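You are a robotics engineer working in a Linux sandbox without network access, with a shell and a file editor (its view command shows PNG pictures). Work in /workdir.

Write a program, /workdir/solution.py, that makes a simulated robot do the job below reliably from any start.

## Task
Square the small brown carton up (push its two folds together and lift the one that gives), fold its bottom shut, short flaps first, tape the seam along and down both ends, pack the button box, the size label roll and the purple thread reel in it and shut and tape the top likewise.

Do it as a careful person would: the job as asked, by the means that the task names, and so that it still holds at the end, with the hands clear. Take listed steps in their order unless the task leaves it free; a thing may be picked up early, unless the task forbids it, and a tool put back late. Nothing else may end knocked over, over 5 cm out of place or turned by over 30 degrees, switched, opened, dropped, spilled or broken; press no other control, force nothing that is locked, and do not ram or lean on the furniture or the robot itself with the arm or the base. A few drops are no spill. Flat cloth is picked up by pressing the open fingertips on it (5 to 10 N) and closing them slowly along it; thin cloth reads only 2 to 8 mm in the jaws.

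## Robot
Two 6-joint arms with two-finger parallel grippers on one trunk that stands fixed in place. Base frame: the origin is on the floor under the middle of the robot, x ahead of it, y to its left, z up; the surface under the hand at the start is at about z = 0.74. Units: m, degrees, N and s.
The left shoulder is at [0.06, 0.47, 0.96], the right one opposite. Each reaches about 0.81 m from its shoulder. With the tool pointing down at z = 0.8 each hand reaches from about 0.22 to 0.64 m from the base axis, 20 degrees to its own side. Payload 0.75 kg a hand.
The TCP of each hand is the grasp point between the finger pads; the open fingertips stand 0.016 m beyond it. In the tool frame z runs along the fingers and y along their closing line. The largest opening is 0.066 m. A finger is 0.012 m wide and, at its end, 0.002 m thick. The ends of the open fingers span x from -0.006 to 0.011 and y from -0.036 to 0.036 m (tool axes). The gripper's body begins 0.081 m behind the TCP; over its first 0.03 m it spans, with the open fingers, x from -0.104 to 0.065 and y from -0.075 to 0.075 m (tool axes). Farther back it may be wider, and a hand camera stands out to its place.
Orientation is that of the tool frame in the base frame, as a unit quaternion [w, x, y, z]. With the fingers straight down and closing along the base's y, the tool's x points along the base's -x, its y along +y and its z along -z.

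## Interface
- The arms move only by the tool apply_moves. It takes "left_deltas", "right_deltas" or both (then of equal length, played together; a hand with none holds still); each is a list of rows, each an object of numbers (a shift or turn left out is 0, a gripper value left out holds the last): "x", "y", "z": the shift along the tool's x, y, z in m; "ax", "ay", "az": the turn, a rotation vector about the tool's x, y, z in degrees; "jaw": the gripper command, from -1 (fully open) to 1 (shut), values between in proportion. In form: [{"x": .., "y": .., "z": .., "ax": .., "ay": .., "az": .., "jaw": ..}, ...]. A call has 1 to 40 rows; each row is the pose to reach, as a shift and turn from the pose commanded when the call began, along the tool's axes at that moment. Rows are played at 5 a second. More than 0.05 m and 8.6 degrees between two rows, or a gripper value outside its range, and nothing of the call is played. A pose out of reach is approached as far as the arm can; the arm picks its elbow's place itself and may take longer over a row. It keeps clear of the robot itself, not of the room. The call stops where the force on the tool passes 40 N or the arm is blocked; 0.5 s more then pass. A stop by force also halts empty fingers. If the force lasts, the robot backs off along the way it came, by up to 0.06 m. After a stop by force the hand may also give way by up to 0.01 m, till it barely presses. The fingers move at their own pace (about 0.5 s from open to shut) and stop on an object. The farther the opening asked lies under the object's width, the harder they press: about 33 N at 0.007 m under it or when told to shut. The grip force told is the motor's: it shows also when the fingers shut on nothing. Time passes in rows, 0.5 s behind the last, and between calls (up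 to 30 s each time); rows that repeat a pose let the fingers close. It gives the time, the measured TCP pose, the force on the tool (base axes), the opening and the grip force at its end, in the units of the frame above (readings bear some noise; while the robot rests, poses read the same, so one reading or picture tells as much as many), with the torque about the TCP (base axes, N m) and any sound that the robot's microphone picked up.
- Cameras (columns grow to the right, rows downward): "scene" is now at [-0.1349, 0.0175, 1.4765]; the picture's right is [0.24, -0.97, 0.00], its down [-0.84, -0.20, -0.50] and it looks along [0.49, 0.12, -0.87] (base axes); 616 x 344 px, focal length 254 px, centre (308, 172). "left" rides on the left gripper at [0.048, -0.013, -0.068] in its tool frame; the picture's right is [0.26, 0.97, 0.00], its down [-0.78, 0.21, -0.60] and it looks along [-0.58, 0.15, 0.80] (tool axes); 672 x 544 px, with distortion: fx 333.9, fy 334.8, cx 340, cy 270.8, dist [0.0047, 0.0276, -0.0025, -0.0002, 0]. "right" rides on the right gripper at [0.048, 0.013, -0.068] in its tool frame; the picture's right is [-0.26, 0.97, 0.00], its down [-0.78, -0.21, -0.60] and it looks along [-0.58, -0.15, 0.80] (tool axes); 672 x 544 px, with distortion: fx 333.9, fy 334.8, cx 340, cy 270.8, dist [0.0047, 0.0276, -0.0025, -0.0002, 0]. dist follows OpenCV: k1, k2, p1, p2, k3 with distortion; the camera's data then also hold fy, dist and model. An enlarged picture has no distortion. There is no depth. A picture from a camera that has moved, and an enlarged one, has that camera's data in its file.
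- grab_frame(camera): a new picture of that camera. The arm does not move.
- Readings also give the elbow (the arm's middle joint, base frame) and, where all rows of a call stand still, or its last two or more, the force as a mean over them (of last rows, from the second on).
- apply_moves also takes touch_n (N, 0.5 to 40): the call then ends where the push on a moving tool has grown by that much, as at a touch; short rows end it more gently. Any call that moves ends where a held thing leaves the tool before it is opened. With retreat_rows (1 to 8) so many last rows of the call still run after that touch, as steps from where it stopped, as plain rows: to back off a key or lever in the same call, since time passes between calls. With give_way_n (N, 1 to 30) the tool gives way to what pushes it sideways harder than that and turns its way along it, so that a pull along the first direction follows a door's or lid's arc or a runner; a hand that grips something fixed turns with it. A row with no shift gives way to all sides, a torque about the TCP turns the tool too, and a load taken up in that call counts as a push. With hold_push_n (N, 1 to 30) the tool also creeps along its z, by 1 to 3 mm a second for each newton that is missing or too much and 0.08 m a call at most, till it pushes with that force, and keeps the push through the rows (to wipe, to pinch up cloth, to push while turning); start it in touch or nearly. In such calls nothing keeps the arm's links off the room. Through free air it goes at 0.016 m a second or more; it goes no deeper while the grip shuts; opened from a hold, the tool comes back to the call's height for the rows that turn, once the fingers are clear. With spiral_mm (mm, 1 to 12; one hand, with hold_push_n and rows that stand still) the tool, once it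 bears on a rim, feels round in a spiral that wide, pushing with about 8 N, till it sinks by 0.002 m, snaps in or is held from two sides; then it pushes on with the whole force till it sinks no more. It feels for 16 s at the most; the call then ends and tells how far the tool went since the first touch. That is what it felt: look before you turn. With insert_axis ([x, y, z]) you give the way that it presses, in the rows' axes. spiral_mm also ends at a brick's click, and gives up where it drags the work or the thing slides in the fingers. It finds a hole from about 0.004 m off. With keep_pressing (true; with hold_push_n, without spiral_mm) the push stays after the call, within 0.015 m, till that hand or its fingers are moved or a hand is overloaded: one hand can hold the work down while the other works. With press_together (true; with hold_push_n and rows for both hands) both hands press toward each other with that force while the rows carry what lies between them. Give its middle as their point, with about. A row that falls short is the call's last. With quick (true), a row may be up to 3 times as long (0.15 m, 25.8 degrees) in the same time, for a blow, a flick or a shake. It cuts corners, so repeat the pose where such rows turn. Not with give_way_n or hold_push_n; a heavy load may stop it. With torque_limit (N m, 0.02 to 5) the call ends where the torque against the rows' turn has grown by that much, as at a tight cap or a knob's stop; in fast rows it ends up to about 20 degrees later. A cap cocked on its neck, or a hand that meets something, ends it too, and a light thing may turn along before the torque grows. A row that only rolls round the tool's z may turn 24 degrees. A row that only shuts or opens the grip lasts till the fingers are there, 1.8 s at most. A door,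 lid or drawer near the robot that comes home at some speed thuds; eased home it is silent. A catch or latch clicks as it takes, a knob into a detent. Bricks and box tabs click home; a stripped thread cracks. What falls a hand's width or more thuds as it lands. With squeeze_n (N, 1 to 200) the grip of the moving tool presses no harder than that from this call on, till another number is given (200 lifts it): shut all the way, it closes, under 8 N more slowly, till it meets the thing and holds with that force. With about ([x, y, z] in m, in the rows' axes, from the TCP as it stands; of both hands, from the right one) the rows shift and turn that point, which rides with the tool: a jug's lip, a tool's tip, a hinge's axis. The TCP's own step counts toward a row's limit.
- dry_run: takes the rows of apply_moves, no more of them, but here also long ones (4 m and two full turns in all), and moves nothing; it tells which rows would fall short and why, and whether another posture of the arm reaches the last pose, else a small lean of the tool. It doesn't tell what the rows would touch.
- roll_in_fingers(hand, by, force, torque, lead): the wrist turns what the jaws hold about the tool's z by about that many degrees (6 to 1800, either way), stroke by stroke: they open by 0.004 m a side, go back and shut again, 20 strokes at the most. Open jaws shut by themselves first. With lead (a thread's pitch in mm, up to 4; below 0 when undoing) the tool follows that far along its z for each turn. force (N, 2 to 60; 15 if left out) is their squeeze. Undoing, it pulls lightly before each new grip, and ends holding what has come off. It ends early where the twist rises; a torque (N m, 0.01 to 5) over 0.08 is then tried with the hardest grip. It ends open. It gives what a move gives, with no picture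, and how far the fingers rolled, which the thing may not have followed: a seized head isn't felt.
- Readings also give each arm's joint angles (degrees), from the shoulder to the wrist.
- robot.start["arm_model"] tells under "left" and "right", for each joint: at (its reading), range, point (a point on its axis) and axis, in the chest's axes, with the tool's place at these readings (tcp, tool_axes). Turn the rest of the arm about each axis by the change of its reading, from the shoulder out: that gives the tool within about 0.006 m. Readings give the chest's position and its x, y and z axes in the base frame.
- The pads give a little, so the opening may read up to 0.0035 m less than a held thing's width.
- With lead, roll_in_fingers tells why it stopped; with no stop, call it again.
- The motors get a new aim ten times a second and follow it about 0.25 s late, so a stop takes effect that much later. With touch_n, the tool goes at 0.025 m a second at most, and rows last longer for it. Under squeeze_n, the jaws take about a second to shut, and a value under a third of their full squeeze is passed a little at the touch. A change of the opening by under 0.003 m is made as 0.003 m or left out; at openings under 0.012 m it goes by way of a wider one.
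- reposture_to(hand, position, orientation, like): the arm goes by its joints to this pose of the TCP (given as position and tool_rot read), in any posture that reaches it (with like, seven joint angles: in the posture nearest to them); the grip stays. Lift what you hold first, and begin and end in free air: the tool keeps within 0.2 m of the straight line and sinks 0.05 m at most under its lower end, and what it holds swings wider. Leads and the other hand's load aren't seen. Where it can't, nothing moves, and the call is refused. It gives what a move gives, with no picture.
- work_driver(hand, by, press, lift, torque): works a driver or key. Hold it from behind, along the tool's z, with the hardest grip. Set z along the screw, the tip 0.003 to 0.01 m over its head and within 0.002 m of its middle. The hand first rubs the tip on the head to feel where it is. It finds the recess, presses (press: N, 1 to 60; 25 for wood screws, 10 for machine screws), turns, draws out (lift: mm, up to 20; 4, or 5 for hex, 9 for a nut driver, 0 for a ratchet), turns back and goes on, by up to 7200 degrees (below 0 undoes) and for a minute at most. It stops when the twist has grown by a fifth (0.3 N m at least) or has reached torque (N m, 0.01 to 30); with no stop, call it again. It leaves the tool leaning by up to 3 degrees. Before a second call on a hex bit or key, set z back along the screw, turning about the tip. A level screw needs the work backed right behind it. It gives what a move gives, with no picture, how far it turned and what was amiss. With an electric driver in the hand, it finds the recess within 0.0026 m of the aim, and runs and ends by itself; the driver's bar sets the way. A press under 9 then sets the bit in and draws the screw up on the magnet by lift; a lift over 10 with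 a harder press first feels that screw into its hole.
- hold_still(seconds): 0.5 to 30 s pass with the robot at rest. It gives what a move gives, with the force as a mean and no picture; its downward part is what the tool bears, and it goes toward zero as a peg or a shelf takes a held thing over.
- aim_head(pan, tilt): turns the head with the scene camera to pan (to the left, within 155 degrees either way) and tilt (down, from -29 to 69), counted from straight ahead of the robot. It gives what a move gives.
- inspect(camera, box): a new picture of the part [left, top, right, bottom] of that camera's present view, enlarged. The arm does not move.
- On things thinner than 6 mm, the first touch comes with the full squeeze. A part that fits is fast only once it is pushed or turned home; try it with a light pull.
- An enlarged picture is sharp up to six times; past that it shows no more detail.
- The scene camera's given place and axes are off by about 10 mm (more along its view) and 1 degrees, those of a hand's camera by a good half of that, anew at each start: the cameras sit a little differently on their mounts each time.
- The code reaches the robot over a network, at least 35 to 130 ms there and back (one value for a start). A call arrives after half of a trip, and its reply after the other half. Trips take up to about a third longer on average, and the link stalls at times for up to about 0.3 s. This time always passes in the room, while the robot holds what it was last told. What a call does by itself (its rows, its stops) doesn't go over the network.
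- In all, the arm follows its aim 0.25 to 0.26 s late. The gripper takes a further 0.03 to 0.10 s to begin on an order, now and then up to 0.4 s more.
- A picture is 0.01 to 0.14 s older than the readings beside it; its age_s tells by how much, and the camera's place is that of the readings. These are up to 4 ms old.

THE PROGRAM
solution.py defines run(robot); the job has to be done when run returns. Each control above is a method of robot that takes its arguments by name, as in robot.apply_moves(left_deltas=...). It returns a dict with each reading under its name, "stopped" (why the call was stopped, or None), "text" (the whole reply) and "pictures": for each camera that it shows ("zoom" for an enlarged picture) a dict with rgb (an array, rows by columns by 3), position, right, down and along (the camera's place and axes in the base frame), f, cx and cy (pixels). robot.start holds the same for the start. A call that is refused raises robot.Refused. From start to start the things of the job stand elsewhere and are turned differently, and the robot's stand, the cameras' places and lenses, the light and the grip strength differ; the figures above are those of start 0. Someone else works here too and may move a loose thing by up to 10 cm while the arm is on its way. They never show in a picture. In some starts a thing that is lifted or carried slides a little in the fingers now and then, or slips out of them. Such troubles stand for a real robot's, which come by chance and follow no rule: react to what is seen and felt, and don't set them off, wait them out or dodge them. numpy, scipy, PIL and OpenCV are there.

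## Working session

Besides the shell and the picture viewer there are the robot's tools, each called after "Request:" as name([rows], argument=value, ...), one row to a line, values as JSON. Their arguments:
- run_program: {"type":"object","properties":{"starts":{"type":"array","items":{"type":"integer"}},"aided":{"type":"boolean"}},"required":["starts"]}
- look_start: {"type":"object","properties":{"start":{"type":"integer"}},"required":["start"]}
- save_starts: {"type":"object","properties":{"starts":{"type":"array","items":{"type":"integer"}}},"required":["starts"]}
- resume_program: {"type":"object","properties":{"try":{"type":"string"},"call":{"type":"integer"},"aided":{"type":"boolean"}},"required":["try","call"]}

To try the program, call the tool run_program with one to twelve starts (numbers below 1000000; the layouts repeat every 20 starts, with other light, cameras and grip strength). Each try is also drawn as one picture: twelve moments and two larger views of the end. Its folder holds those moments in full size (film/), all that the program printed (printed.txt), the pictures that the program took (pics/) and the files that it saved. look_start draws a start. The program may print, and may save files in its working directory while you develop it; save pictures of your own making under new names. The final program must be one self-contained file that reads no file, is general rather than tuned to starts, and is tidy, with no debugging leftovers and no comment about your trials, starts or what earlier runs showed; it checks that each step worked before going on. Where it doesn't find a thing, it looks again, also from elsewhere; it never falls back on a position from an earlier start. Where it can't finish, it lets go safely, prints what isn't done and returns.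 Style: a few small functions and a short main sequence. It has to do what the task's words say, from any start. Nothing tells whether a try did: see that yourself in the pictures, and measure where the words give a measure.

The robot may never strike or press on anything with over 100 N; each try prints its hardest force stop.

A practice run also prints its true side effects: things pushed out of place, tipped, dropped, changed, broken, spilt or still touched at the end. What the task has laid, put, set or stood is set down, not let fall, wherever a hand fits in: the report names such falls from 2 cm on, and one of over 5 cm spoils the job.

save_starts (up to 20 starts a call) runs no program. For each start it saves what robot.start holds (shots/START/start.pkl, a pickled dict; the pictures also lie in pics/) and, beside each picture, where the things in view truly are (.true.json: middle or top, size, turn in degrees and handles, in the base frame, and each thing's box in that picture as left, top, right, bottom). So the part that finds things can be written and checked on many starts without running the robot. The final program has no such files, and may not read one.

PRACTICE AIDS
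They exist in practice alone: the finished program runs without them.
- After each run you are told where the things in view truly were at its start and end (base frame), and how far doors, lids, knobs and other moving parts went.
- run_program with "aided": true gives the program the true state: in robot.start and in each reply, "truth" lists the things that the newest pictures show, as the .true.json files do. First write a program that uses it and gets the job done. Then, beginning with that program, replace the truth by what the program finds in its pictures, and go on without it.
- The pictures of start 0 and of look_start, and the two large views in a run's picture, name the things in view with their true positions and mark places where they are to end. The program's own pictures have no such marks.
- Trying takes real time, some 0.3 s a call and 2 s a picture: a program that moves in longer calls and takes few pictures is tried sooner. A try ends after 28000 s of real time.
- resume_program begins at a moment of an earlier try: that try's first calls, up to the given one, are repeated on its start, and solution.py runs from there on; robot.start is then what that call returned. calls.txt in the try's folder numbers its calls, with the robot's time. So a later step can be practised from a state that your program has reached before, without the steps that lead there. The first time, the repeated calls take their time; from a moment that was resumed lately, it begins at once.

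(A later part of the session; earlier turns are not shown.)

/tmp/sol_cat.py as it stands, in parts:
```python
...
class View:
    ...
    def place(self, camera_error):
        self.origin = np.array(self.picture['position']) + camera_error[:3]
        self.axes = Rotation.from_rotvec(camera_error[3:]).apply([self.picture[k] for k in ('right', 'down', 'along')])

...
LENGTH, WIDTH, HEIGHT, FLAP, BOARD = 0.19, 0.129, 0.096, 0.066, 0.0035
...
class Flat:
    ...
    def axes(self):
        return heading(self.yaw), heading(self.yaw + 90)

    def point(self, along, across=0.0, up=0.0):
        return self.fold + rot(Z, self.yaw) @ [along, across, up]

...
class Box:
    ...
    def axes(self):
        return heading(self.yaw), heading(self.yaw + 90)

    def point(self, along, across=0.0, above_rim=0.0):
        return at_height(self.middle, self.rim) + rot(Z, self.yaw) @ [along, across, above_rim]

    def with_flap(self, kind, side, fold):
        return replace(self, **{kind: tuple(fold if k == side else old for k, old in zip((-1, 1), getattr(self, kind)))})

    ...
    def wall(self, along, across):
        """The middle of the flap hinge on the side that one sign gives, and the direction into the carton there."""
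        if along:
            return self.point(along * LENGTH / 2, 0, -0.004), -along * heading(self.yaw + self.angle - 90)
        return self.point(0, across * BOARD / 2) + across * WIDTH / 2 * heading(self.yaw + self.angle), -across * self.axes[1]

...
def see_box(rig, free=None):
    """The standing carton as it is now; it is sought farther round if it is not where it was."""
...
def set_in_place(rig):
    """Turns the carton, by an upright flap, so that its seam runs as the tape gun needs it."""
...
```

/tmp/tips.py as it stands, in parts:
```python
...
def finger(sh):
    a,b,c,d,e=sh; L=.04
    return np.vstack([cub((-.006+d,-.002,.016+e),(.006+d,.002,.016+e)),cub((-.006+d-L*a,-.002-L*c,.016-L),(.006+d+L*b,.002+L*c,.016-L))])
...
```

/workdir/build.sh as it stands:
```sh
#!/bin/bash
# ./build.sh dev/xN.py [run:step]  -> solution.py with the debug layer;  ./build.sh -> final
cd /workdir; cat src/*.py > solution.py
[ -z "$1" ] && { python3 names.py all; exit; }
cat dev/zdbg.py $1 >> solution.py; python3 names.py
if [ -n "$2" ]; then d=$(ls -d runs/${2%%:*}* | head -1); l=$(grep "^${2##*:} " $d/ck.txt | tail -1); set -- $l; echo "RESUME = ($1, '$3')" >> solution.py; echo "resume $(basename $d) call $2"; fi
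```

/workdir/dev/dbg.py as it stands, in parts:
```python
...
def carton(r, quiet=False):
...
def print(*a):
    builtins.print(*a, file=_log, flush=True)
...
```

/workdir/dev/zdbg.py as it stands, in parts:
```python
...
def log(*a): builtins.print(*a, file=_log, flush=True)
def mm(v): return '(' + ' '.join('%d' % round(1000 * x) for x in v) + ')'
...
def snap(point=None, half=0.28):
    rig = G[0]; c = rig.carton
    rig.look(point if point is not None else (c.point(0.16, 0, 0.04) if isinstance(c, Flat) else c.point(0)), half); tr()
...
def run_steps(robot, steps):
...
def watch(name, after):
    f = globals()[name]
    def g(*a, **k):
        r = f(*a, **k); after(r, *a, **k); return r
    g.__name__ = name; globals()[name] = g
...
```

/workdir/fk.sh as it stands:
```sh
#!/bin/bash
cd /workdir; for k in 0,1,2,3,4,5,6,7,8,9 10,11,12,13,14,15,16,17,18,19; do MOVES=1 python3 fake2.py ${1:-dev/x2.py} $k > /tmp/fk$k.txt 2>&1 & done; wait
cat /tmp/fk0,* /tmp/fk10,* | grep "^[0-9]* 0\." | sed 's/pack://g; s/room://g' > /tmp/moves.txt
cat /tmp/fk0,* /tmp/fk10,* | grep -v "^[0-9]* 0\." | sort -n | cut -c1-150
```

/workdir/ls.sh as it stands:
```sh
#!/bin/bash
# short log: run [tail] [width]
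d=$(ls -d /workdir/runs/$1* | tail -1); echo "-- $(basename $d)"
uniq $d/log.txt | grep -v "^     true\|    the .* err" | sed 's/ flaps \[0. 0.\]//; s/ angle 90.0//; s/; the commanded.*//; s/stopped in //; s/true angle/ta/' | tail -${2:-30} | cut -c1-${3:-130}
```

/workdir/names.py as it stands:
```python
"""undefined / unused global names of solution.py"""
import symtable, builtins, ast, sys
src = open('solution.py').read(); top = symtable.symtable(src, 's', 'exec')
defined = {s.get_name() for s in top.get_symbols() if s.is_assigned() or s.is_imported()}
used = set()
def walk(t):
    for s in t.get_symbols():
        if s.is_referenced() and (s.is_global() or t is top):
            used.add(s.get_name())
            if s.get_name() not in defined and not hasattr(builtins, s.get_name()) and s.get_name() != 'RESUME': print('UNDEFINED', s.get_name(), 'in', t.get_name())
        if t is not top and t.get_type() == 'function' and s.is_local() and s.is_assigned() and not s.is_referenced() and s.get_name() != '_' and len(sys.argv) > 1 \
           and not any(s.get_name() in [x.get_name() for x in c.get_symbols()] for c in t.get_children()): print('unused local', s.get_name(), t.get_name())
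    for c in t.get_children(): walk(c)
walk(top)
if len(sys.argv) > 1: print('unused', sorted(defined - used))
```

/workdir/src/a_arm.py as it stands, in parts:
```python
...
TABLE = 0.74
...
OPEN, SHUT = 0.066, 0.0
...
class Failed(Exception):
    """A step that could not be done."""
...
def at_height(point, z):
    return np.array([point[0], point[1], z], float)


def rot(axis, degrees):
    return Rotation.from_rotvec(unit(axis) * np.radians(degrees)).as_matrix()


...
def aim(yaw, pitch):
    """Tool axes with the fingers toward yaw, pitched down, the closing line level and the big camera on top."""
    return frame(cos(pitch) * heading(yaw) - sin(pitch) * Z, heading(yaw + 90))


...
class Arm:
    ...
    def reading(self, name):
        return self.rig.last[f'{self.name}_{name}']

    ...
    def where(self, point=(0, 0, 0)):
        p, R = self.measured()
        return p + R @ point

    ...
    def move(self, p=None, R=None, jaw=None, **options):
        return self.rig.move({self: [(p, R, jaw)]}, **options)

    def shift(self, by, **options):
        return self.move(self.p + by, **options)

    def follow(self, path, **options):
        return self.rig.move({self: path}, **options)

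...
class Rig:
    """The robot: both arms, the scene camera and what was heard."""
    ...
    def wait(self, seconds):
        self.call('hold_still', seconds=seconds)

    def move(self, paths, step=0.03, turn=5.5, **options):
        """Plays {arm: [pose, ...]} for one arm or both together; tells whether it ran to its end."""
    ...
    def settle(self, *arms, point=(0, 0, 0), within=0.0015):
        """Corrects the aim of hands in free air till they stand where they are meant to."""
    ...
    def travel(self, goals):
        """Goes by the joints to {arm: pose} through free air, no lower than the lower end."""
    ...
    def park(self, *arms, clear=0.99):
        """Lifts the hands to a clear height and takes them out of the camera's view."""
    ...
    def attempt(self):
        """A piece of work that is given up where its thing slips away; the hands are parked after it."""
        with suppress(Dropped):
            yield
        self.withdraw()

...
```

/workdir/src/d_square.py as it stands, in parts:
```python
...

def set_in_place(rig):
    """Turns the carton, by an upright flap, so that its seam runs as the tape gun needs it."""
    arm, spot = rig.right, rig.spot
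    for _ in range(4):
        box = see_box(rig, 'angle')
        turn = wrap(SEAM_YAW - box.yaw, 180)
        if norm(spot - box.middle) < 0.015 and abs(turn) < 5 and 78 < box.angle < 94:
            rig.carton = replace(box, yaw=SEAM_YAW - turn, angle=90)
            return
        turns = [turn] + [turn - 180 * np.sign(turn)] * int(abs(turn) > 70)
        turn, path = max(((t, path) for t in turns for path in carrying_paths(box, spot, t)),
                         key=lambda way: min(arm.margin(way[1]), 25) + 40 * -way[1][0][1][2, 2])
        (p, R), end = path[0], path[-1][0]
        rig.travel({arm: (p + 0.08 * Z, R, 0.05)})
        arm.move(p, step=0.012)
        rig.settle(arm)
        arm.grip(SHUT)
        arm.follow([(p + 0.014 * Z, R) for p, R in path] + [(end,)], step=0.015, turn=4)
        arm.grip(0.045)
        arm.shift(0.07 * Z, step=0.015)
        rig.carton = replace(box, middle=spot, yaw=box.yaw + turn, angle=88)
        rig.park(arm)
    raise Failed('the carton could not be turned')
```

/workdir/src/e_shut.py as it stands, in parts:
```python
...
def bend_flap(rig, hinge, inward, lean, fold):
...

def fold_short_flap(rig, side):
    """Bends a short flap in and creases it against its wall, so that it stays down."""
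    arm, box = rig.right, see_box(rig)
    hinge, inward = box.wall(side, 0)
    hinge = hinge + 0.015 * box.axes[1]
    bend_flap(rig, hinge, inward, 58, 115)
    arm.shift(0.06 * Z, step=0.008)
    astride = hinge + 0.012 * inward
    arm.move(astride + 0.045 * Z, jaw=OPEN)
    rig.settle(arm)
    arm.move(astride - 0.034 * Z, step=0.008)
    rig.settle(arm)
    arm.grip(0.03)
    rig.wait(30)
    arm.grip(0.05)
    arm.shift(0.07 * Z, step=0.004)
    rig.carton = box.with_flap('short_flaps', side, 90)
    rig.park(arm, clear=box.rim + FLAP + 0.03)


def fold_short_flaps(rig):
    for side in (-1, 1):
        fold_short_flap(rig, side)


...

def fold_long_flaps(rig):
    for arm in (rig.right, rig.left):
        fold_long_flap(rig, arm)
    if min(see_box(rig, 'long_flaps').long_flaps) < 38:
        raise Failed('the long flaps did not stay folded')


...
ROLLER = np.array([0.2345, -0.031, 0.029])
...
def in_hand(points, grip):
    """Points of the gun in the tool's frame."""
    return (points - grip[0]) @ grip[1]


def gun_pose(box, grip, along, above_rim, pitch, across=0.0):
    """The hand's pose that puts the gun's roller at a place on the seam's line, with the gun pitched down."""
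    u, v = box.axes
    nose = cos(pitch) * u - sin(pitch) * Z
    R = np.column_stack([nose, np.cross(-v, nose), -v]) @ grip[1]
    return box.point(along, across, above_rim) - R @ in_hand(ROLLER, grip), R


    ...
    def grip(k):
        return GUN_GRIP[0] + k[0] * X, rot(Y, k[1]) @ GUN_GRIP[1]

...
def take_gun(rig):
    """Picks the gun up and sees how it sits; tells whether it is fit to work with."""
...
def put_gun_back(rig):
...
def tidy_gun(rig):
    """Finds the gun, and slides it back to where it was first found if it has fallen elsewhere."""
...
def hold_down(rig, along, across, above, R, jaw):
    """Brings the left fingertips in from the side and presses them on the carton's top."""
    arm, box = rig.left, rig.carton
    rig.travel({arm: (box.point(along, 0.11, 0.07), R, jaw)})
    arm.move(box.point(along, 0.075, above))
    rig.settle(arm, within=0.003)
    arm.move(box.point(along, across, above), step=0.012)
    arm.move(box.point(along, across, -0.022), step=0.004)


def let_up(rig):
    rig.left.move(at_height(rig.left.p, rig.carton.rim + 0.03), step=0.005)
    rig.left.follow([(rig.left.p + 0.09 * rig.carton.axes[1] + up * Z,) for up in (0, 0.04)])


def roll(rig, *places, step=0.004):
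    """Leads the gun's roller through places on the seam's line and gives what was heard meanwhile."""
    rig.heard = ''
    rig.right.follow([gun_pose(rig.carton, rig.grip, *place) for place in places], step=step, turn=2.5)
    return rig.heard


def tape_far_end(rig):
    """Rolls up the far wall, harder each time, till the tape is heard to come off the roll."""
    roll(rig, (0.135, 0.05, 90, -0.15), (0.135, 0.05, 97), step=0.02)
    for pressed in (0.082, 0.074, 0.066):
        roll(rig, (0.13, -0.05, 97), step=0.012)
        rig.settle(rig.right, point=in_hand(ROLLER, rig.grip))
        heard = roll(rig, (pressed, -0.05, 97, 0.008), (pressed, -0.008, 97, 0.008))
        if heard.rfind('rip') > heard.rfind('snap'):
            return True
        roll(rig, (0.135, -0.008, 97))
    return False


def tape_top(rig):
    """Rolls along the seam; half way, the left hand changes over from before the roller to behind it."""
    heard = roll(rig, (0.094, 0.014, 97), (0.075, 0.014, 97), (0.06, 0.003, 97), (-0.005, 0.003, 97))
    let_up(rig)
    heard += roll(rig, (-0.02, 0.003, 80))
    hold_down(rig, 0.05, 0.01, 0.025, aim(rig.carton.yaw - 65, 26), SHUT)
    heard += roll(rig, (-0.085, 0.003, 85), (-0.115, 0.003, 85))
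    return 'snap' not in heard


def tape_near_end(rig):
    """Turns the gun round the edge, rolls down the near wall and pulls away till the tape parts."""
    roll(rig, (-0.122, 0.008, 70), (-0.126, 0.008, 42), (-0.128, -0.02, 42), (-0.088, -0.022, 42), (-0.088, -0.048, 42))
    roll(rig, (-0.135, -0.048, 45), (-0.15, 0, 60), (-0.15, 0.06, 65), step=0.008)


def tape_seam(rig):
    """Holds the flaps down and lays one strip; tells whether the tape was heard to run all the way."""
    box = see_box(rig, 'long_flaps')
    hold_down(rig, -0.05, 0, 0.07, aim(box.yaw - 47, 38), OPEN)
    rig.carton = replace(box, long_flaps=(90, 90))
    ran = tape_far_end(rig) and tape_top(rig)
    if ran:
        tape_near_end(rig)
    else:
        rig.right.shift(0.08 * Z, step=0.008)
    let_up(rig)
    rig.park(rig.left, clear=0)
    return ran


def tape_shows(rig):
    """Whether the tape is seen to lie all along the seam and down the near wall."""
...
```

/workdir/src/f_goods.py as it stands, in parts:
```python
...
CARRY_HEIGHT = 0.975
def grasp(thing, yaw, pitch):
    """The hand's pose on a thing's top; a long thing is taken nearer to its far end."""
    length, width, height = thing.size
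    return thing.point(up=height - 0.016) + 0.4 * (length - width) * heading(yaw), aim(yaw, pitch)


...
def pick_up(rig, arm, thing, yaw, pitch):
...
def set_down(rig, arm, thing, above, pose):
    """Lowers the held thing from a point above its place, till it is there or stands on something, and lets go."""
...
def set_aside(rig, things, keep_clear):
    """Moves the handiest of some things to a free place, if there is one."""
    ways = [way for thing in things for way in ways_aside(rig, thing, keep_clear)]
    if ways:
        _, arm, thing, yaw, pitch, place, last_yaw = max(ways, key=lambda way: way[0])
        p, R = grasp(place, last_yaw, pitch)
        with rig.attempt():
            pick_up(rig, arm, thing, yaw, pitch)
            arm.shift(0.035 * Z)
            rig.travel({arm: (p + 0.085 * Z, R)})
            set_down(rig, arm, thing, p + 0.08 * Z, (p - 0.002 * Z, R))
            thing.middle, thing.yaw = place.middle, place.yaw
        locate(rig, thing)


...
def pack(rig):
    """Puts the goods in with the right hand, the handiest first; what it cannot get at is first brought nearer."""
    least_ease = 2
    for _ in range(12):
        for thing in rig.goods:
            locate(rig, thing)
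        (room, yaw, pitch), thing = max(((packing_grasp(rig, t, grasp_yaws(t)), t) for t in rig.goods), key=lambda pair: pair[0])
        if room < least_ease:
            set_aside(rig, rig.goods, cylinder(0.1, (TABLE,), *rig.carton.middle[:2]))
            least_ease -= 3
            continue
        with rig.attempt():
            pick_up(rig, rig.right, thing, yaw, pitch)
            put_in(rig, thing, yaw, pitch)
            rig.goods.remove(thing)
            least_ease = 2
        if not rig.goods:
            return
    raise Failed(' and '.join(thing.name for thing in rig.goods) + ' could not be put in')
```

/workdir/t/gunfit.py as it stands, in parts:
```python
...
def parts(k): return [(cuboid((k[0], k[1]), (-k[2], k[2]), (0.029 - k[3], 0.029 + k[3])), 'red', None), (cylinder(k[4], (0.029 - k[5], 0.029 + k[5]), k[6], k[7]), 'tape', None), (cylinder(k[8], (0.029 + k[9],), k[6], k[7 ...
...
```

```bash
cd /workdir
python3 - <<'EOF'
import re
p='src/e_shut.py'; s=open(p).read()
old=s[s.index("def roll(rig, *places"):s.index("def tape_seam(rig):")]
new='''def roll(rig, *places, step=0.004):
    """Leads the gun's roller through places on the seam's line; gives where it ends up: along, across and above it."""
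    rig.right.follow([gun_pose(rig.carton, rig.grip, *place) for place in places], step=step, turn=2.5)
    return (rig.right.where(in_hand(ROLLER, rig.grip)) - rig.carton.point(0)) @ rot(Z, rig.carton.yaw)


def tape_far_end(rig):
    """Rolls up the far wall, harder each time, till the tape is heard to come off the roll, and over the edge."""
    roll(rig, (0.135, 0.05, 90, -0.15), (0.135, 0.05, 97), step=0.02)
    for load in (0.03, 0.036, 0.042):
        roll(rig, (0.13, -0.05, 97), step=0.012)
        rig.settle(rig.right, point=in_hand(ROLLER, rig.grip))
        rig.heard = ''
        pressed = roll(rig, (0.085, -0.05, 97, 0.008))[0] - load
        roll(rig, (pressed, -0.05, 97, 0.008), (pressed, -0.008, 97, 0.008))
        if rig.heard.count('rip') > 1 and rig.heard.endswith('rip'):
            roll(rig, (0.084, 0.01, 97), (0.084, 0.032, 97), (0.068, 0.032, 97))
            return True
        roll(rig, (0.135, -0.008, 97))
    return False


def tape_top(rig):
    """Rolls along the seam; half way, the left hand changes over from before the roller to behind it."""
    rig.heard = ''
    pressed = roll(rig, (0.068, -0.002, 97))[2] - 0.016
    roll(rig, (0.064, pressed, 97), (-0.005, pressed, 97))
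    let_up(rig)
    roll(rig, (-0.02, pressed, 80))
    hold_down(rig, 0.05, 0.01, 0.025, aim(rig.carton.yaw - 65, 26), SHUT)
    roll(rig, (-0.1, pressed, 85), (-0.115, 0.005, 85))
    return 'snap' not in rig.heard


def tape_near_end(rig):
    """Turns the gun round the edge, rolls down the near wall and pulls away till the tape parts."""
    roll(rig, (-0.122, 0.008, 70), (-0.126, 0.008, 42))
    roll(rig, (-0.128, -0.02, 42), (-0.088, -0.022, 42))
    roll(rig, (-0.088, -0.048, 42))
    roll(rig, (-0.135, -0.048, 45), (-0.15, 0, 60), (-0.15, 0.06, 65), step=0.008)


'''
s=s.replace(old,new)
s=s.replace("arm.move(box.point(along, across, -0.022), step=0.004)","arm.move(box.point(along, across, -0.029), step=0.004)")
old=s[s.index("def fold_short_flap(rig, side):"):s.index("def fold_short_flaps(rig):")]
new='''def crease(rig, hinge, inward):
    """Straddles the wall and its bent flap and squeezes them together; tells whether the flap stayed under the finger."""
    arm, astride = rig.right, hinge + 0.011 * inward
    arm.move(astride + 0.045 * Z, jaw=OPEN)
    rig.settle(arm)
    arm.move(astride - 0.027 * Z, step=0.008)
    arm.move(astride - 0.034 * Z, jaw=0.052, step=0.002)
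    rig.settle(arm)
    arm.grip(0.03)
    creased = arm.reading('width') < 0.038
    rig.wait(30 if creased else 0.5)
    arm.grip(0.05 if creased else OPEN)
    arm.shift(0.07 * Z, step=0.004)
    return creased


def fold_short_flap(rig, side):
    """Bends a short flap in and creases it against its wall, so that it stays down."""
    arm, box = rig.right, see_box(rig)
    hinge, inward = box.wall(side, 0)
    hinge = hinge + 0.015 * box.axes[1]
    bend_flap(rig, hinge, inward, 58, 115)
    arm.shift(0.06 * Z, step=0.008)
    if not any(crease(rig, hinge - back * inward, inward) for back in (0, 0.005, 0.009)):
        raise Failed('a short flap would not stay folded')
    rig.carton = box.with_flap('short_flaps', side, 90)
    rig.park(arm, clear=box.rim + FLAP + 0.03)


'''
s=s.replace(old,new)
open(p,'w').write(s)

p='src/f_goods.py'; s=open(p).read()
old=s[s.index("        p, R = grasp(place, last_yaw, pitch)\n"):s.index("            thing.middle, thing.yaw = place.middle")]
new='''        p, R = grasp(place, last_yaw, pitch)
        height = CARRY_HEIGHT if arm is rig.right and isinstance(rig.carton, Box) else p[2] + 0.085
        with rig.attempt():
            pick_up(rig, arm, thing, yaw, pitch)
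            arm.move(at_height(arm.p, height), step=0.02)
            rig.travel({arm: (at_height(p, height), R)})
            set_down(rig, arm, thing, p + 0.08 * Z, (p - 0.002 * Z, R))
'''
s=s.replace(old,new)
s=s.replace('''    for _ in range(12):
        for thing in rig.goods:''','''    for _ in range(12):
        see_box(rig)
        for thing in rig.goods:''')
open(p,'w').write(s)
p='dev/zdbg.py'; s=open(p).read()
s+='''watch('roll', lambda r, rig, *pl, **k: builtins.print('#%d ROLLER at%s cmd%s' % (rig.n, mm(r), mm(pl[-1][:2])), file=_tf, flush=True))
watch('crease', lambda r, *a: r or log('    CREASE failed'))
'''
open(p,'w').write(s)
EOF
cat > tp.sh <<'EOF'
#!/bin/bash
# tape trace: run first last
d=$(ls -d /workdir/runs/$1* | tail -1)
awk -v a=$2 -v b=$3 '{n=substr($1,2)+0} n>=a && n<=b' $d/trace.txt | python3 -c "
import sys,re
L=sys.stdin.read().split('\n'); box=''
for i,l in enumerate(L):
    m=re.search(r'\|\| (\([^)]*\) y\S+ t\S+)',l)
    if m: box=m.group(1)
    h=re.search(r'HEARD (.*)',l); h=h.group(1).replace('rip','r').replace(', ','') if h else ''
    if ' roll' in l and i+1<len(L) and 'ROLLER at' in L[i+1]:
        t=re.search(r'true(\([^)]*\))',l); f=re.search(r'F\([^)]*\)',l)
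        print(L[i+1].replace('ROLLER ',''), 'true'+t.group(1) if t else '', f.group(0), h, box); box=''
    elif h or 'STOP' in l: print(l.split()[0], l.split()[2][:12], h, 'STOP' if 'STOP' in l else '')
"
EOF
cat > dev/x3.py <<'EOF'
def look(rig):
    snap(half=0.22)
CLOSE = [set_in_place, fold_short_flaps, set_in_place, fold_long_flaps, tape]
TEST = [survey, calibrate, find_everything, make_room, open_and_stand, square_up, *CLOSE, turn_over, set_in_place, pack, *CLOSE, look]
def once(rig):
    tidy_gun(rig); take_gun(rig) and tape_seam(rig); put_gun_back(rig); tape_shows(rig)
def run(robot): run_steps(robot, TEST[:RESUME[0]] + [once])
EOF
./build.sh dev/x3.py 079_start17:10
```

```text
resume 079_start17 call 207
```

Request:
resume_program(try="079_start17", call=207, aided=true)

```text
start 17: the program ran to its end; ended at 750 s after 76 calls; force stops 0; side effects: none; picture: runs/080_start17/film.png
truly, at the start (base frame, m): small brown carton middle [0.471, -0.098, 0.742], turned -100.0 degrees; button box middle [0.361, 0.068, 0.756], turned -80.0 degrees; small brown carton inside top [0.429, -0.091, 0.808], turned -100.0 degrees; size label roll middle [0.539, 0.069, 0.755], turned 62.0 degrees; purple thread reel middle [0.444, 0.061, 0.769], turned 21.0 degrees; green thumb knob middle [0.399, 0.21, 0.757], turned -90.0 degrees; blue thumb knob middle [0.451, 0.21, 0.757], turned -90.0 degrees; small brown carton left bottom flap middle [0.4, -0.055, 0.748], turned to 0.0 degrees (shut 90.0, open 0.0); tension spring middle [0.399, 0.26, 0.757], turned -90.0 degrees; small brown carton back bottom flap middle [0.368, -0.212, 0.75], turned to 0.0 degrees (shut 90.0, open 0.0); small brown carton front bottom flap middle [0.391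, -0.084, 0.742], turned to 0.0 degrees (shut 90.0, open 0.0); yellow thumb knob middle [0.503, 0.21, 0.757], turned -90.0 degrees; tension spring middle [0.451, 0.26, 0.757], turned -90.0 degrees; small brown carton back wall middle [0.448, -0.226, 0.75], turned to 178.0 degrees (shut 90.0, open 0.0); spring peg board middle [0.477, 0.235, 0.747], turned -90.0 degrees; small brown carton left wall middle [0.476, -0.069, 0.748], turned to 2.0 degrees (shut 90.0, open 0.0)
truly, at the end (base frame, m): small brown carton middle [0.362, -0.16, 0.854], turned -31.0 degrees; button box middle [0.361, 0.068, 0.756], turned -80.0 degrees; small brown carton inside top [0.397, -0.103, 0.896], turned -31.0 degrees; size label roll middle [0.539, 0.069, 0.755], turned 62.0 degrees; purple thread reel middle [0.444, 0.061, 0.769], turned 21.0 degrees; tension spring middle [0.399, 0.26, 0.757], turned -90.0 degrees; eyelet bar middle [0.412, 0.44, 0.75], turned -88.0 degrees; green thumb knob middle [0.399, 0.21, 0.757], turned -90.0 degrees; tension spring middle [0.451, 0.26, 0.757], turned -90.0 degrees; blue thumb knob middle [0.451, 0.21, 0.757], turned -90.0 degrees; tension spring middle [0.503, 0.26, 0.757], turned -90.0 degrees; spring peg board middle [0.477, 0.235, 0.747], turned -90.0 degrees; yellow t-shirt middle [0.486, -0.707, 0.763], its own corners (two of the hem, then the upper outer ends) [[0.397, -0.727, 0.742], [0.467, -0.786, 0.755], [0.542, -0.795, 0.751], [0.451, -0.606, 0.741]], the middle of its top edge [0.593, -0.74, 0.754], 24% lying open; yellow thumb knob middle [0.503, 0.21, 0.757], turned -90.0 degrees; tension spring middle [0.555, 0.26, 0.757], turned -90.0 degrees; red tape gun middle [0.554, -0.494, 0.769], turned 11.0 degrees
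truly, parts that move: small brown carton left bottom flap turns from 90 (shut) to 0 (open) degrees: 0 at the start, 0 to 145.9 on the way, 90 at the end; small brown carton back bottom flap turns from 90 (shut) to 0 (open) degrees: 0 at the start, -1.5 to 90.4 on the way, 90.4 at the end; small brown carton front bottom flap turns from 90 (shut) to 0 (open) degrees: 0 at the start, -1.5 to 90.4 on the way, 89.2 at the end; small brown carton back wall turns from 90 (shut) to 0 (open) degrees: 178 at the start, 47.7 to 178 on the way, 93 at the end; small brown carton left wall turns from 90 (shut) to 0 (open) degrees: 2 at the start, 2 to 132.3 on the way, 87 at the end; small brown carton back top flap turns from 90 (shut) to 0 (open) degrees: 0 at the start, -0.1 to 6.2 on the way, 0.9 at the end; small brown carton left top flap turns from 90 (shut) to 0 (open) degrees: 0 at the start, 0 to 0 on the way, 0 at the end; small brown carton front top flap turns from 90 (shut) to 0 (open) degrees: 0 at the start, -1.6 to 2.9 on the way, 1.4 at the end
```

```bash
cd /workdir && ./ls.sh 080; ./tp.sh 080 0 100; ./build.sh dev/x3.py 079_start3:10
```

```text
-- 080_start17
== 10 once #207 t=555
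    GRIP ('(15 0 0)', array([  0. , -13.9,   0. ]))
    box #224 (404 -103) yaw -31.0 flaps [172.  53.] err (4 -1) 1.0 ta 87.0
  #262 heard snap
    TAPE ran True
    box #281 (402 -105) yaw -29.6 flaps [90 90] err (3 0) 1.4 ta 87.0
    TAPE shows True
== end #282 t=748
resume 079_start3 call 207
```

Request:
resume_program(try="079_start3", call=207, aided=true)

```text
start 3: the program ran to its end; ended at 750 s after 66 calls; force stops 0; side effects: none; picture: runs/081_start3/film.png
truly, at the start (base frame, m): small brown carton middle [0.347, -0.129, 0.742], turned -100.0 degrees; button box middle [0.437, 0.13, 0.756], turned 27.0 degrees; small brown carton inside top [0.306, -0.122, 0.808], turned -100.0 degrees; size label roll middle [0.311, 0.056, 0.755], turned 44.0 degrees; purple thread reel middle [0.454, 0.02, 0.769], turned 68.0 degrees; green thumb knob middle [0.349, 0.21, 0.757], turned -90.0 degrees; small brown carton back wall middle [0.326, -0.257, 0.75], turned to 178.0 degrees (shut 90.0, open 0.0); small brown carton left wall middle [0.352, -0.1, 0.748], turned to 2.0 degrees (shut 90.0, open 0.0); small brown carton back top flap middle [0.406, -0.271, 0.75], turned to 0.0 degrees (shut 90.0, open 0.0); small brown carton front top flap middle [0.428, -0.143, 0.742], turned to 0.0 degrees (shut 90.0, open 0.0); small brown carton left top flap middle [0.429, -0.112, 0.748], turned to 0.0 degrees (shut 90.0, open 0.0); blue thumb knob middle [0.401, 0.21, 0.757], turned -90.0 degrees; yellow thumb knob middle [0.453, 0.21, 0.757], turned -90.0 degrees; small brown carton left bottom flap middle [0.276, -0.087, 0.748], turned to 0.0 degrees (shut 90.0, open 0.0); small brown carton back bottom flap middle [0.246, -0.244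, 0.75], turned to 0.0 degrees (shut 90.0, open 0.0); small brown carton front bottom flap middle [0.267, -0.116, 0.742], turned to 0.0 degrees (shut 90.0, open 0.0)
truly, at the end (base frame, m): small brown carton middle [0.315, -0.207, 0.854], turned -32.0 degrees; button box middle [0.437, 0.13, 0.756], turned 27.0 degrees; small brown carton inside top [0.35, -0.15, 0.896], turned -32.0 degrees; size label roll middle [0.311, 0.056, 0.755], turned 44.0 degrees; purple thread reel middle [0.454, 0.02, 0.769], turned 68.0 degrees; tension spring middle [0.349, 0.26, 0.757], turned -90.0 degrees; eyelet bar middle [0.362, 0.44, 0.75], turned -88.0 degrees; tension spring middle [0.401, 0.26, 0.757], turned -90.0 degrees; green thumb knob middle [0.349, 0.21, 0.757], turned -90.0 degrees; blue thumb knob middle [0.401, 0.21, 0.757], turned -90.0 degrees; tension spring middle [0.453, 0.26, 0.757], turned -90.0 degrees; spring peg board middle [0.427, 0.235, 0.747], turned -90.0 degrees; red tape gun middle [0.468, -0.483, 0.769], turned 6.0 degrees; yellow t-shirt middle [0.436, -0.707, 0.763], its own corners (two of the hem, then the upper outer ends) [[0.347, -0.727, 0.742], [0.417, -0.786, 0.755], [0.492, -0.795, 0.751], [0.401, -0.606, 0.741]], the middle of its top edge [0.543, -0.74, 0.754], 24% lying open; yellow thumb knob middle [0.453, 0.21, 0.757], turned -90.0 degrees; small brown carton front bottom flap middle [0.332, -0.179, 0.902], turned to 90.2 degrees (shut 90.0, open 0.0)
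truly, parts that move: small brown carton back wall turns from 90 (shut) to 0 (open) degrees: 178 at the start, 48 to 178 on the way, 93 at the end; small brown carton left wall turns from 90 (shut) to 0 (open) degrees: 2 at the start, 2 to 132 on the way, 87 at the end; small brown carton back top flap turns from 90 (shut) to 0 (open) degrees: 0 at the start, -0.1 to 6.1 on the way, 1.6 at the end; small brown carton front top flap turns from 90 (shut) to 0 (open) degrees: 0 at the start, -2.1 to 3.7 on the way, 1.1 at the end; small brown carton left top flap turns from 90 (shut) to 0 (open) degrees: 0 at the start, 0 to 0 on the way, 0 at the end; small brown carton left bottom flap turns from 90 (shut) to 0 (open) degrees: 0 at the start, 0 to 145.7 on the way, 90.1 at the end; small brown carton back bottom flap turns from 90 (shut) to 0 (open) degrees: 0 at the start, -1.4 to 90.4 on the way, 90.4 at the end; small brown carton front bottom flap turns from 90 (shut) to 0 (open) degrees: 0 at the start, -0.7 to 90.4 on the way, 90.2 at the end
```

```bash
cd /workdir && ./ls.sh 081; ./tp.sh 081 0 100
```

```text
-- 081_start3
== 10 once #207 t=571
    GRIP ('(3 0 0)', array([  0. , -12.8,   0. ]))
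    box #223 (358 -150) yaw -31.8 flaps [110.  47.] err (5 -3) 2.2 ta 87.0
  #253 heard snap
    TAPE ran True
    box #271 (356 -154) yaw -29.3 flaps [90 90] err (3 -2) 2.7 ta 87.0
    TAPE shows True
== end #272 t=748
```

```bash
cd /workdir && grep -c ROLLER runs/080*/trace.txt; grep -A1 " roll" runs/080*/trace.txt | head -4 | cut -c1-200; ./tp.sh 080 200 400; ./tp.sh 081 200 400
```

```text
47
#231 t616 roll1261<tape_far_1267 |R (574 -186 1089) e(1 -4 -19) F(-18 -7 -13) w22 ROLLER est(140 -5 32) true(135 -12 31)
#231 ROLLER at(136 -8 32) cmd(135 50)
#232 t618 roll1261<tape_far_1269 |R (566 -183 985) e(-2 -3 -24) F(18 5 -2) w22 ROLLER est(130 -6 -72) true(125 -12 -73)
#232 ROLLER at(126 -10 -72) cmd(130 -50)
#231 at(136 -8 32) cmd(135 50) true(135 -12 31) F(-18 -7 -13)  (361 -156 854) y-32 t90
#232 at(126 -10 -72) cmd(130 -50) true(125 -12 -73) F(18 5 -2)  
#236 at(106 3 -56) cmd(85 -50) true(112 1 -59) F(17 4 -3)  
#237 at(95 3 -10) cmd(76 -8) true(113 1 -18) F(-12 -10 -10)  
#238 at(134 3 -8) cmd(135 -8) true(136 1 -13) F(-16 -5 -10)  
#239 at(129 0 -56) cmd(130 -50) true(132 -1 -60) F(19 6 -2)  
#242 at(107 3 -49) cmd(85 -50) true(112 1 -54) F(19 3 -2)  
#243 at(95 3 -4) cmd(71 -8) true(111 -1 -12) F(-10 -11 -9) rr 
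#244 at(71 4 33) cmd(68 32) true(74 -1 27) F(19 8 3)  
#245 at(69 11 19) cmd(68 -2) true(66 3 15) F(13 6 8) r 
#246 at(3 6 18) cmd(-5 3) true(1 -2 15) F(12 6 5) rr 
#249 at(-15 8 20) cmd(-20 3) true(-16 -3 15) F(6 5 2) r 
#257 at(-113 2 18) cmd(-115 5) true(-114 -9 14) F(-4 -8 -9) rrr (361 -157 854) y-32 t90
#259 at(-125 4 15) cmd(-126 8) true(-118 -11 10) F(1 -11 -6)  
#260 at(-106 4 -19) cmd(-88 -22) true(-113 -11 -33) F(-4 16 -4)  (362 -160 854) y-31 t90
#261 at(-106 6 -41) cmd(-88 -48) true(-114 -11 -55) F(-4 3 1) r 
#262 at(-152 3 66) cmd(-150 60) true(-167 -2 55) F(-3 -11 -10) snap 
#229 at(132 -8 36) cmd(135 50) true(123 -5 46) F(-12 -4 -11)  (313 -201 854) y-34 t90
#230 at(126 -10 -63) cmd(130 -50) true(118 -6 -53) F(0 -1 0)  
#233 at(113 2 -53) cmd(85 -50) true(113 3 -45) F(17 0 -3) r (313 -200 854) y-34 t90
#234 at(110 1 -14) cmd(83 -8) true(112 5 -8) F(6 -3 -10) rr 
#235 at(71 2 30) cmd(68 32) true(66 2 37) F(14 4 1) r 
#236 at(69 6 6) cmd(68 -2) true(62 5 14) F(12 5 4) r 
#237 at(10 8 4) cmd(-5 -10) true(2 5 14) F(9 2 6) rr 
#238 let_up1255<t r 
#240 at(-13 11 8) cmd(-20 -10) true(-25 4 14) F(6 4 7) r (313 -200 854) y-34 t90
#248 at(-111 0 7) cmd(-115 5) true(-119 -11 14) F(-4 -9 -9) rr (312 -201 854) y-34 t90
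#250 at(-124 3 8) cmd(-126 8) true(-129 -13 4) F(3 -8 -4)  
#251 at(-101 2 -25) cmd(-88 -22) true(-113 -14 -31) F(-5 14 -3) r (314 -205 854) y-33 t90
#252 at(-99 3 -49) cmd(-88 -48) true(-113 -10 -56) F(-4 2 0) r (315 -207 854) y-32 t90
#253 at(-147 1 60) cmd(-150 60) true(-165 -9 60) F(0 1 -9) snap 
```

```bash
cd /workdir && python3 - <<'EOF'
p='src/e_shut.py'; s=open(p).read()
old=s[s.index("    for load in (0.03, 0.036, 0.042):"):s.index("        if rig.heard.count('rip') > 1")]
new='''    for load in (0.026, 0.032, 0.038):
        roll(rig, (0.13, -0.055, 97), step=0.012)
        rig.settle(rig.right, point=in_hand(ROLLER, rig.grip))
        rig.heard, pressed = '', 0.085
        for above in (-0.055, -0.049, -0.045, -0.03, -0.008):
            pressed = roll(rig, (pressed, above, 97, 0.006))[0] - load
'''
s=s.replace(old,new)
s=s.replace("roll(rig, (-0.1, pressed, 85), (-0.115, 0.005, 85))","roll(rig, (-0.1, pressed, 85, 0.005), (-0.115, 0.005, 85, 0.005))")
old=s[s.index("    roll(rig, (-0.122, 0.008, 70)"):s.index("    roll(rig, (-0.135, -0.048, 45)")]
new='''    places = [(-0.122, 0.008, 70), (-0.126, 0.008, 42), (-0.128, -0.02, 42), (-0.088, -0.022, 42), (-0.088, -0.048, 42)]
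    roll(rig, *[(*place, 0.006) for place in places])
'''
s=s.replace(old,new)
s=s.replace('''def fold_short_flaps(rig):
    for side in (-1, 1):''','''def fold_short_flaps(rig):
    set_in_place(rig)
    for side in (-1, 1):''')
s=s.replace('''def fold_long_flaps(rig):
    for arm in''','''def fold_long_flaps(rig):
    set_in_place(rig)
    for arm in''')
open(p,'w').write(s)
p='src/f_goods.py'; s=open(p).read()
s=s.replace('''    least_ease = 2
    for _ in range(12):''','''    set_in_place(rig)
    least_ease = 2
    for _ in range(12):''')
open(p,'w').write(s)
EOF
cat > src/z_main.py <<'EOF'


# ---------------------------------------------------------------- the job

def shutting(end):
    return [(f'fold the short {end} flaps', fold_short_flaps), (f'fold the long {end} flaps', fold_long_flaps), (f'tape the {end}', tape)]


STEPS = [('find the carton', survey), ('calibrate the camera', calibrate), ('find the gun and the goods', find_everything),
         ('make room', make_room), ('open the carton', open_and_stand), ('square it up', square_up), *shutting('bottom'),
         ('turn the carton over', turn_over), ('pack the goods', pack), *shutting('top')]


def let_go(rig):
    """Lowers whatever is still carried till it stands, opens the hands and takes them away."""
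    for arm in (rig.right, rig.left):
        with suppress(Failed, rig.robot.Refused):
            if arm.carrying:
                arm.move(at_height(arm.p, TABLE + 0.01), step=0.005, touch_n=15)
            arm.grip(OPEN)
            rig.park(arm)


def run(robot):
    rig = Rig(robot)
    for done, (_, step) in enumerate(STEPS):
        try:
            step(rig)
        except (Failed, robot.Refused) as trouble:
            print(f'Stopped, as {trouble}. Not done:', '; '.join(name for name, _ in STEPS[done:]))
            let_go(rig)
            return
    print('The carton is packed and taped.')
EOF
cat > dev/x2.py <<'EOF'
def look(rig):
    snap(half=0.22)
TEST = [s for _, s in STEPS] + [look]
def run(robot): run_steps(robot, TEST)
EOF
cat > sl.sh <<'EOF'
#!/bin/bash
# shortest log: only steps and troubles
for d in $(ls -d /workdir/runs/$1*); do echo "-- $(basename $d): $(grep '^==' $d/log.txt | awk '{printf "%s%s ", $2, $(NF-1)}')"
grep -v "^==\|^     true\|    the .* err\|    box\|    Flat\|heard snap$\|the held thing left the tool; the c\|    opened\|TAPE .* True" $d/log.txt | sed 's/; the commanded.*//; s/stopped in //; s/the force on the tool passed its limit/force/; s/(the readings.*//; s/out of reach, approached as far as the arm can//; s/array//' | uniq | cut -c1-${2:-130} | head -${3:-25}; done
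EOF
chmod +x sl.sh; sed -i 's/    for _ in range(6):\n        ran/XX/' src/e_shut.py; ./build.sh && ./build.sh dev/x2.py && ./fk.sh dev/x2.py 2>&1 | tail -25 | cut -c1-200
```

```text
unused local p subdivide
unused local R subdivide
unused local jaw subdivide
unused local floor travel
unused local picture genexpr
unused local count blobs
unused local labels blobs
unused local turn placed
unused local score find_thing
unused local covered agreement
unused local nudge calibrate
unused local shifts see_box
unused local along drag_into_reach
unused local turns overbend
unused local side carrying_paths
unused local flip carrying_paths
unused local lean carrying_paths
unused local axis bending_path
unused local p gun_lying
unused local roll gun_lying
unused local turn sliding_paths
unused local R sliding_paths
unused local across tape_shows
unused local M poses
unused local pitch poses
unused local bare free_places
unused local foot free_places
unused ['run']
         ~~~~^^^^^
    pressed = roll(rig, (pressed, above, 97, 0.006))[0] - load
    pressed = roll(rig, (pressed, above, 97, 0.006))[0] - load
    r = f(*a, **k); after(r, *a, **k); return r
    r = f(*a, **k); after(r, *a, **k); return r
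    ran = take_gun(rig) and tape_seam(rig)
    ran = take_gun(rig) and tape_seam(rig)
    ran = tape_far_end(rig) and tape_top(rig)
    ran = tape_far_end(rig) and tape_top(rig)
    try: step(rig)
    try: step(rig)
  File "/tmp/sol_cat.py", line 1279, in tape_far_end
  File "/tmp/sol_cat.py", line 1279, in tape_far_end
  File "/tmp/sol_cat.py", line 1311, in tape_seam
  File "/tmp/sol_cat.py", line 1311, in tape_seam
  File "/tmp/sol_cat.py", line 1336, in tape
  File "/tmp/sol_cat.py", line 1336, in tape
  File "/tmp/sol_cat.py", line 1631, in g
  File "/tmp/sol_cat.py", line 1631, in g
  File "/workdir/fake2.py", line 107, in <module>
  File "/workdir/fake2.py", line 107, in <module>
Traceback (most recent call last):
Traceback (most recent call last):
TypeError: unsupported operand type(s) for -: 'str' and 'float'
TypeError: unsupported operand type(s) for -: 'str' and 'float'
```

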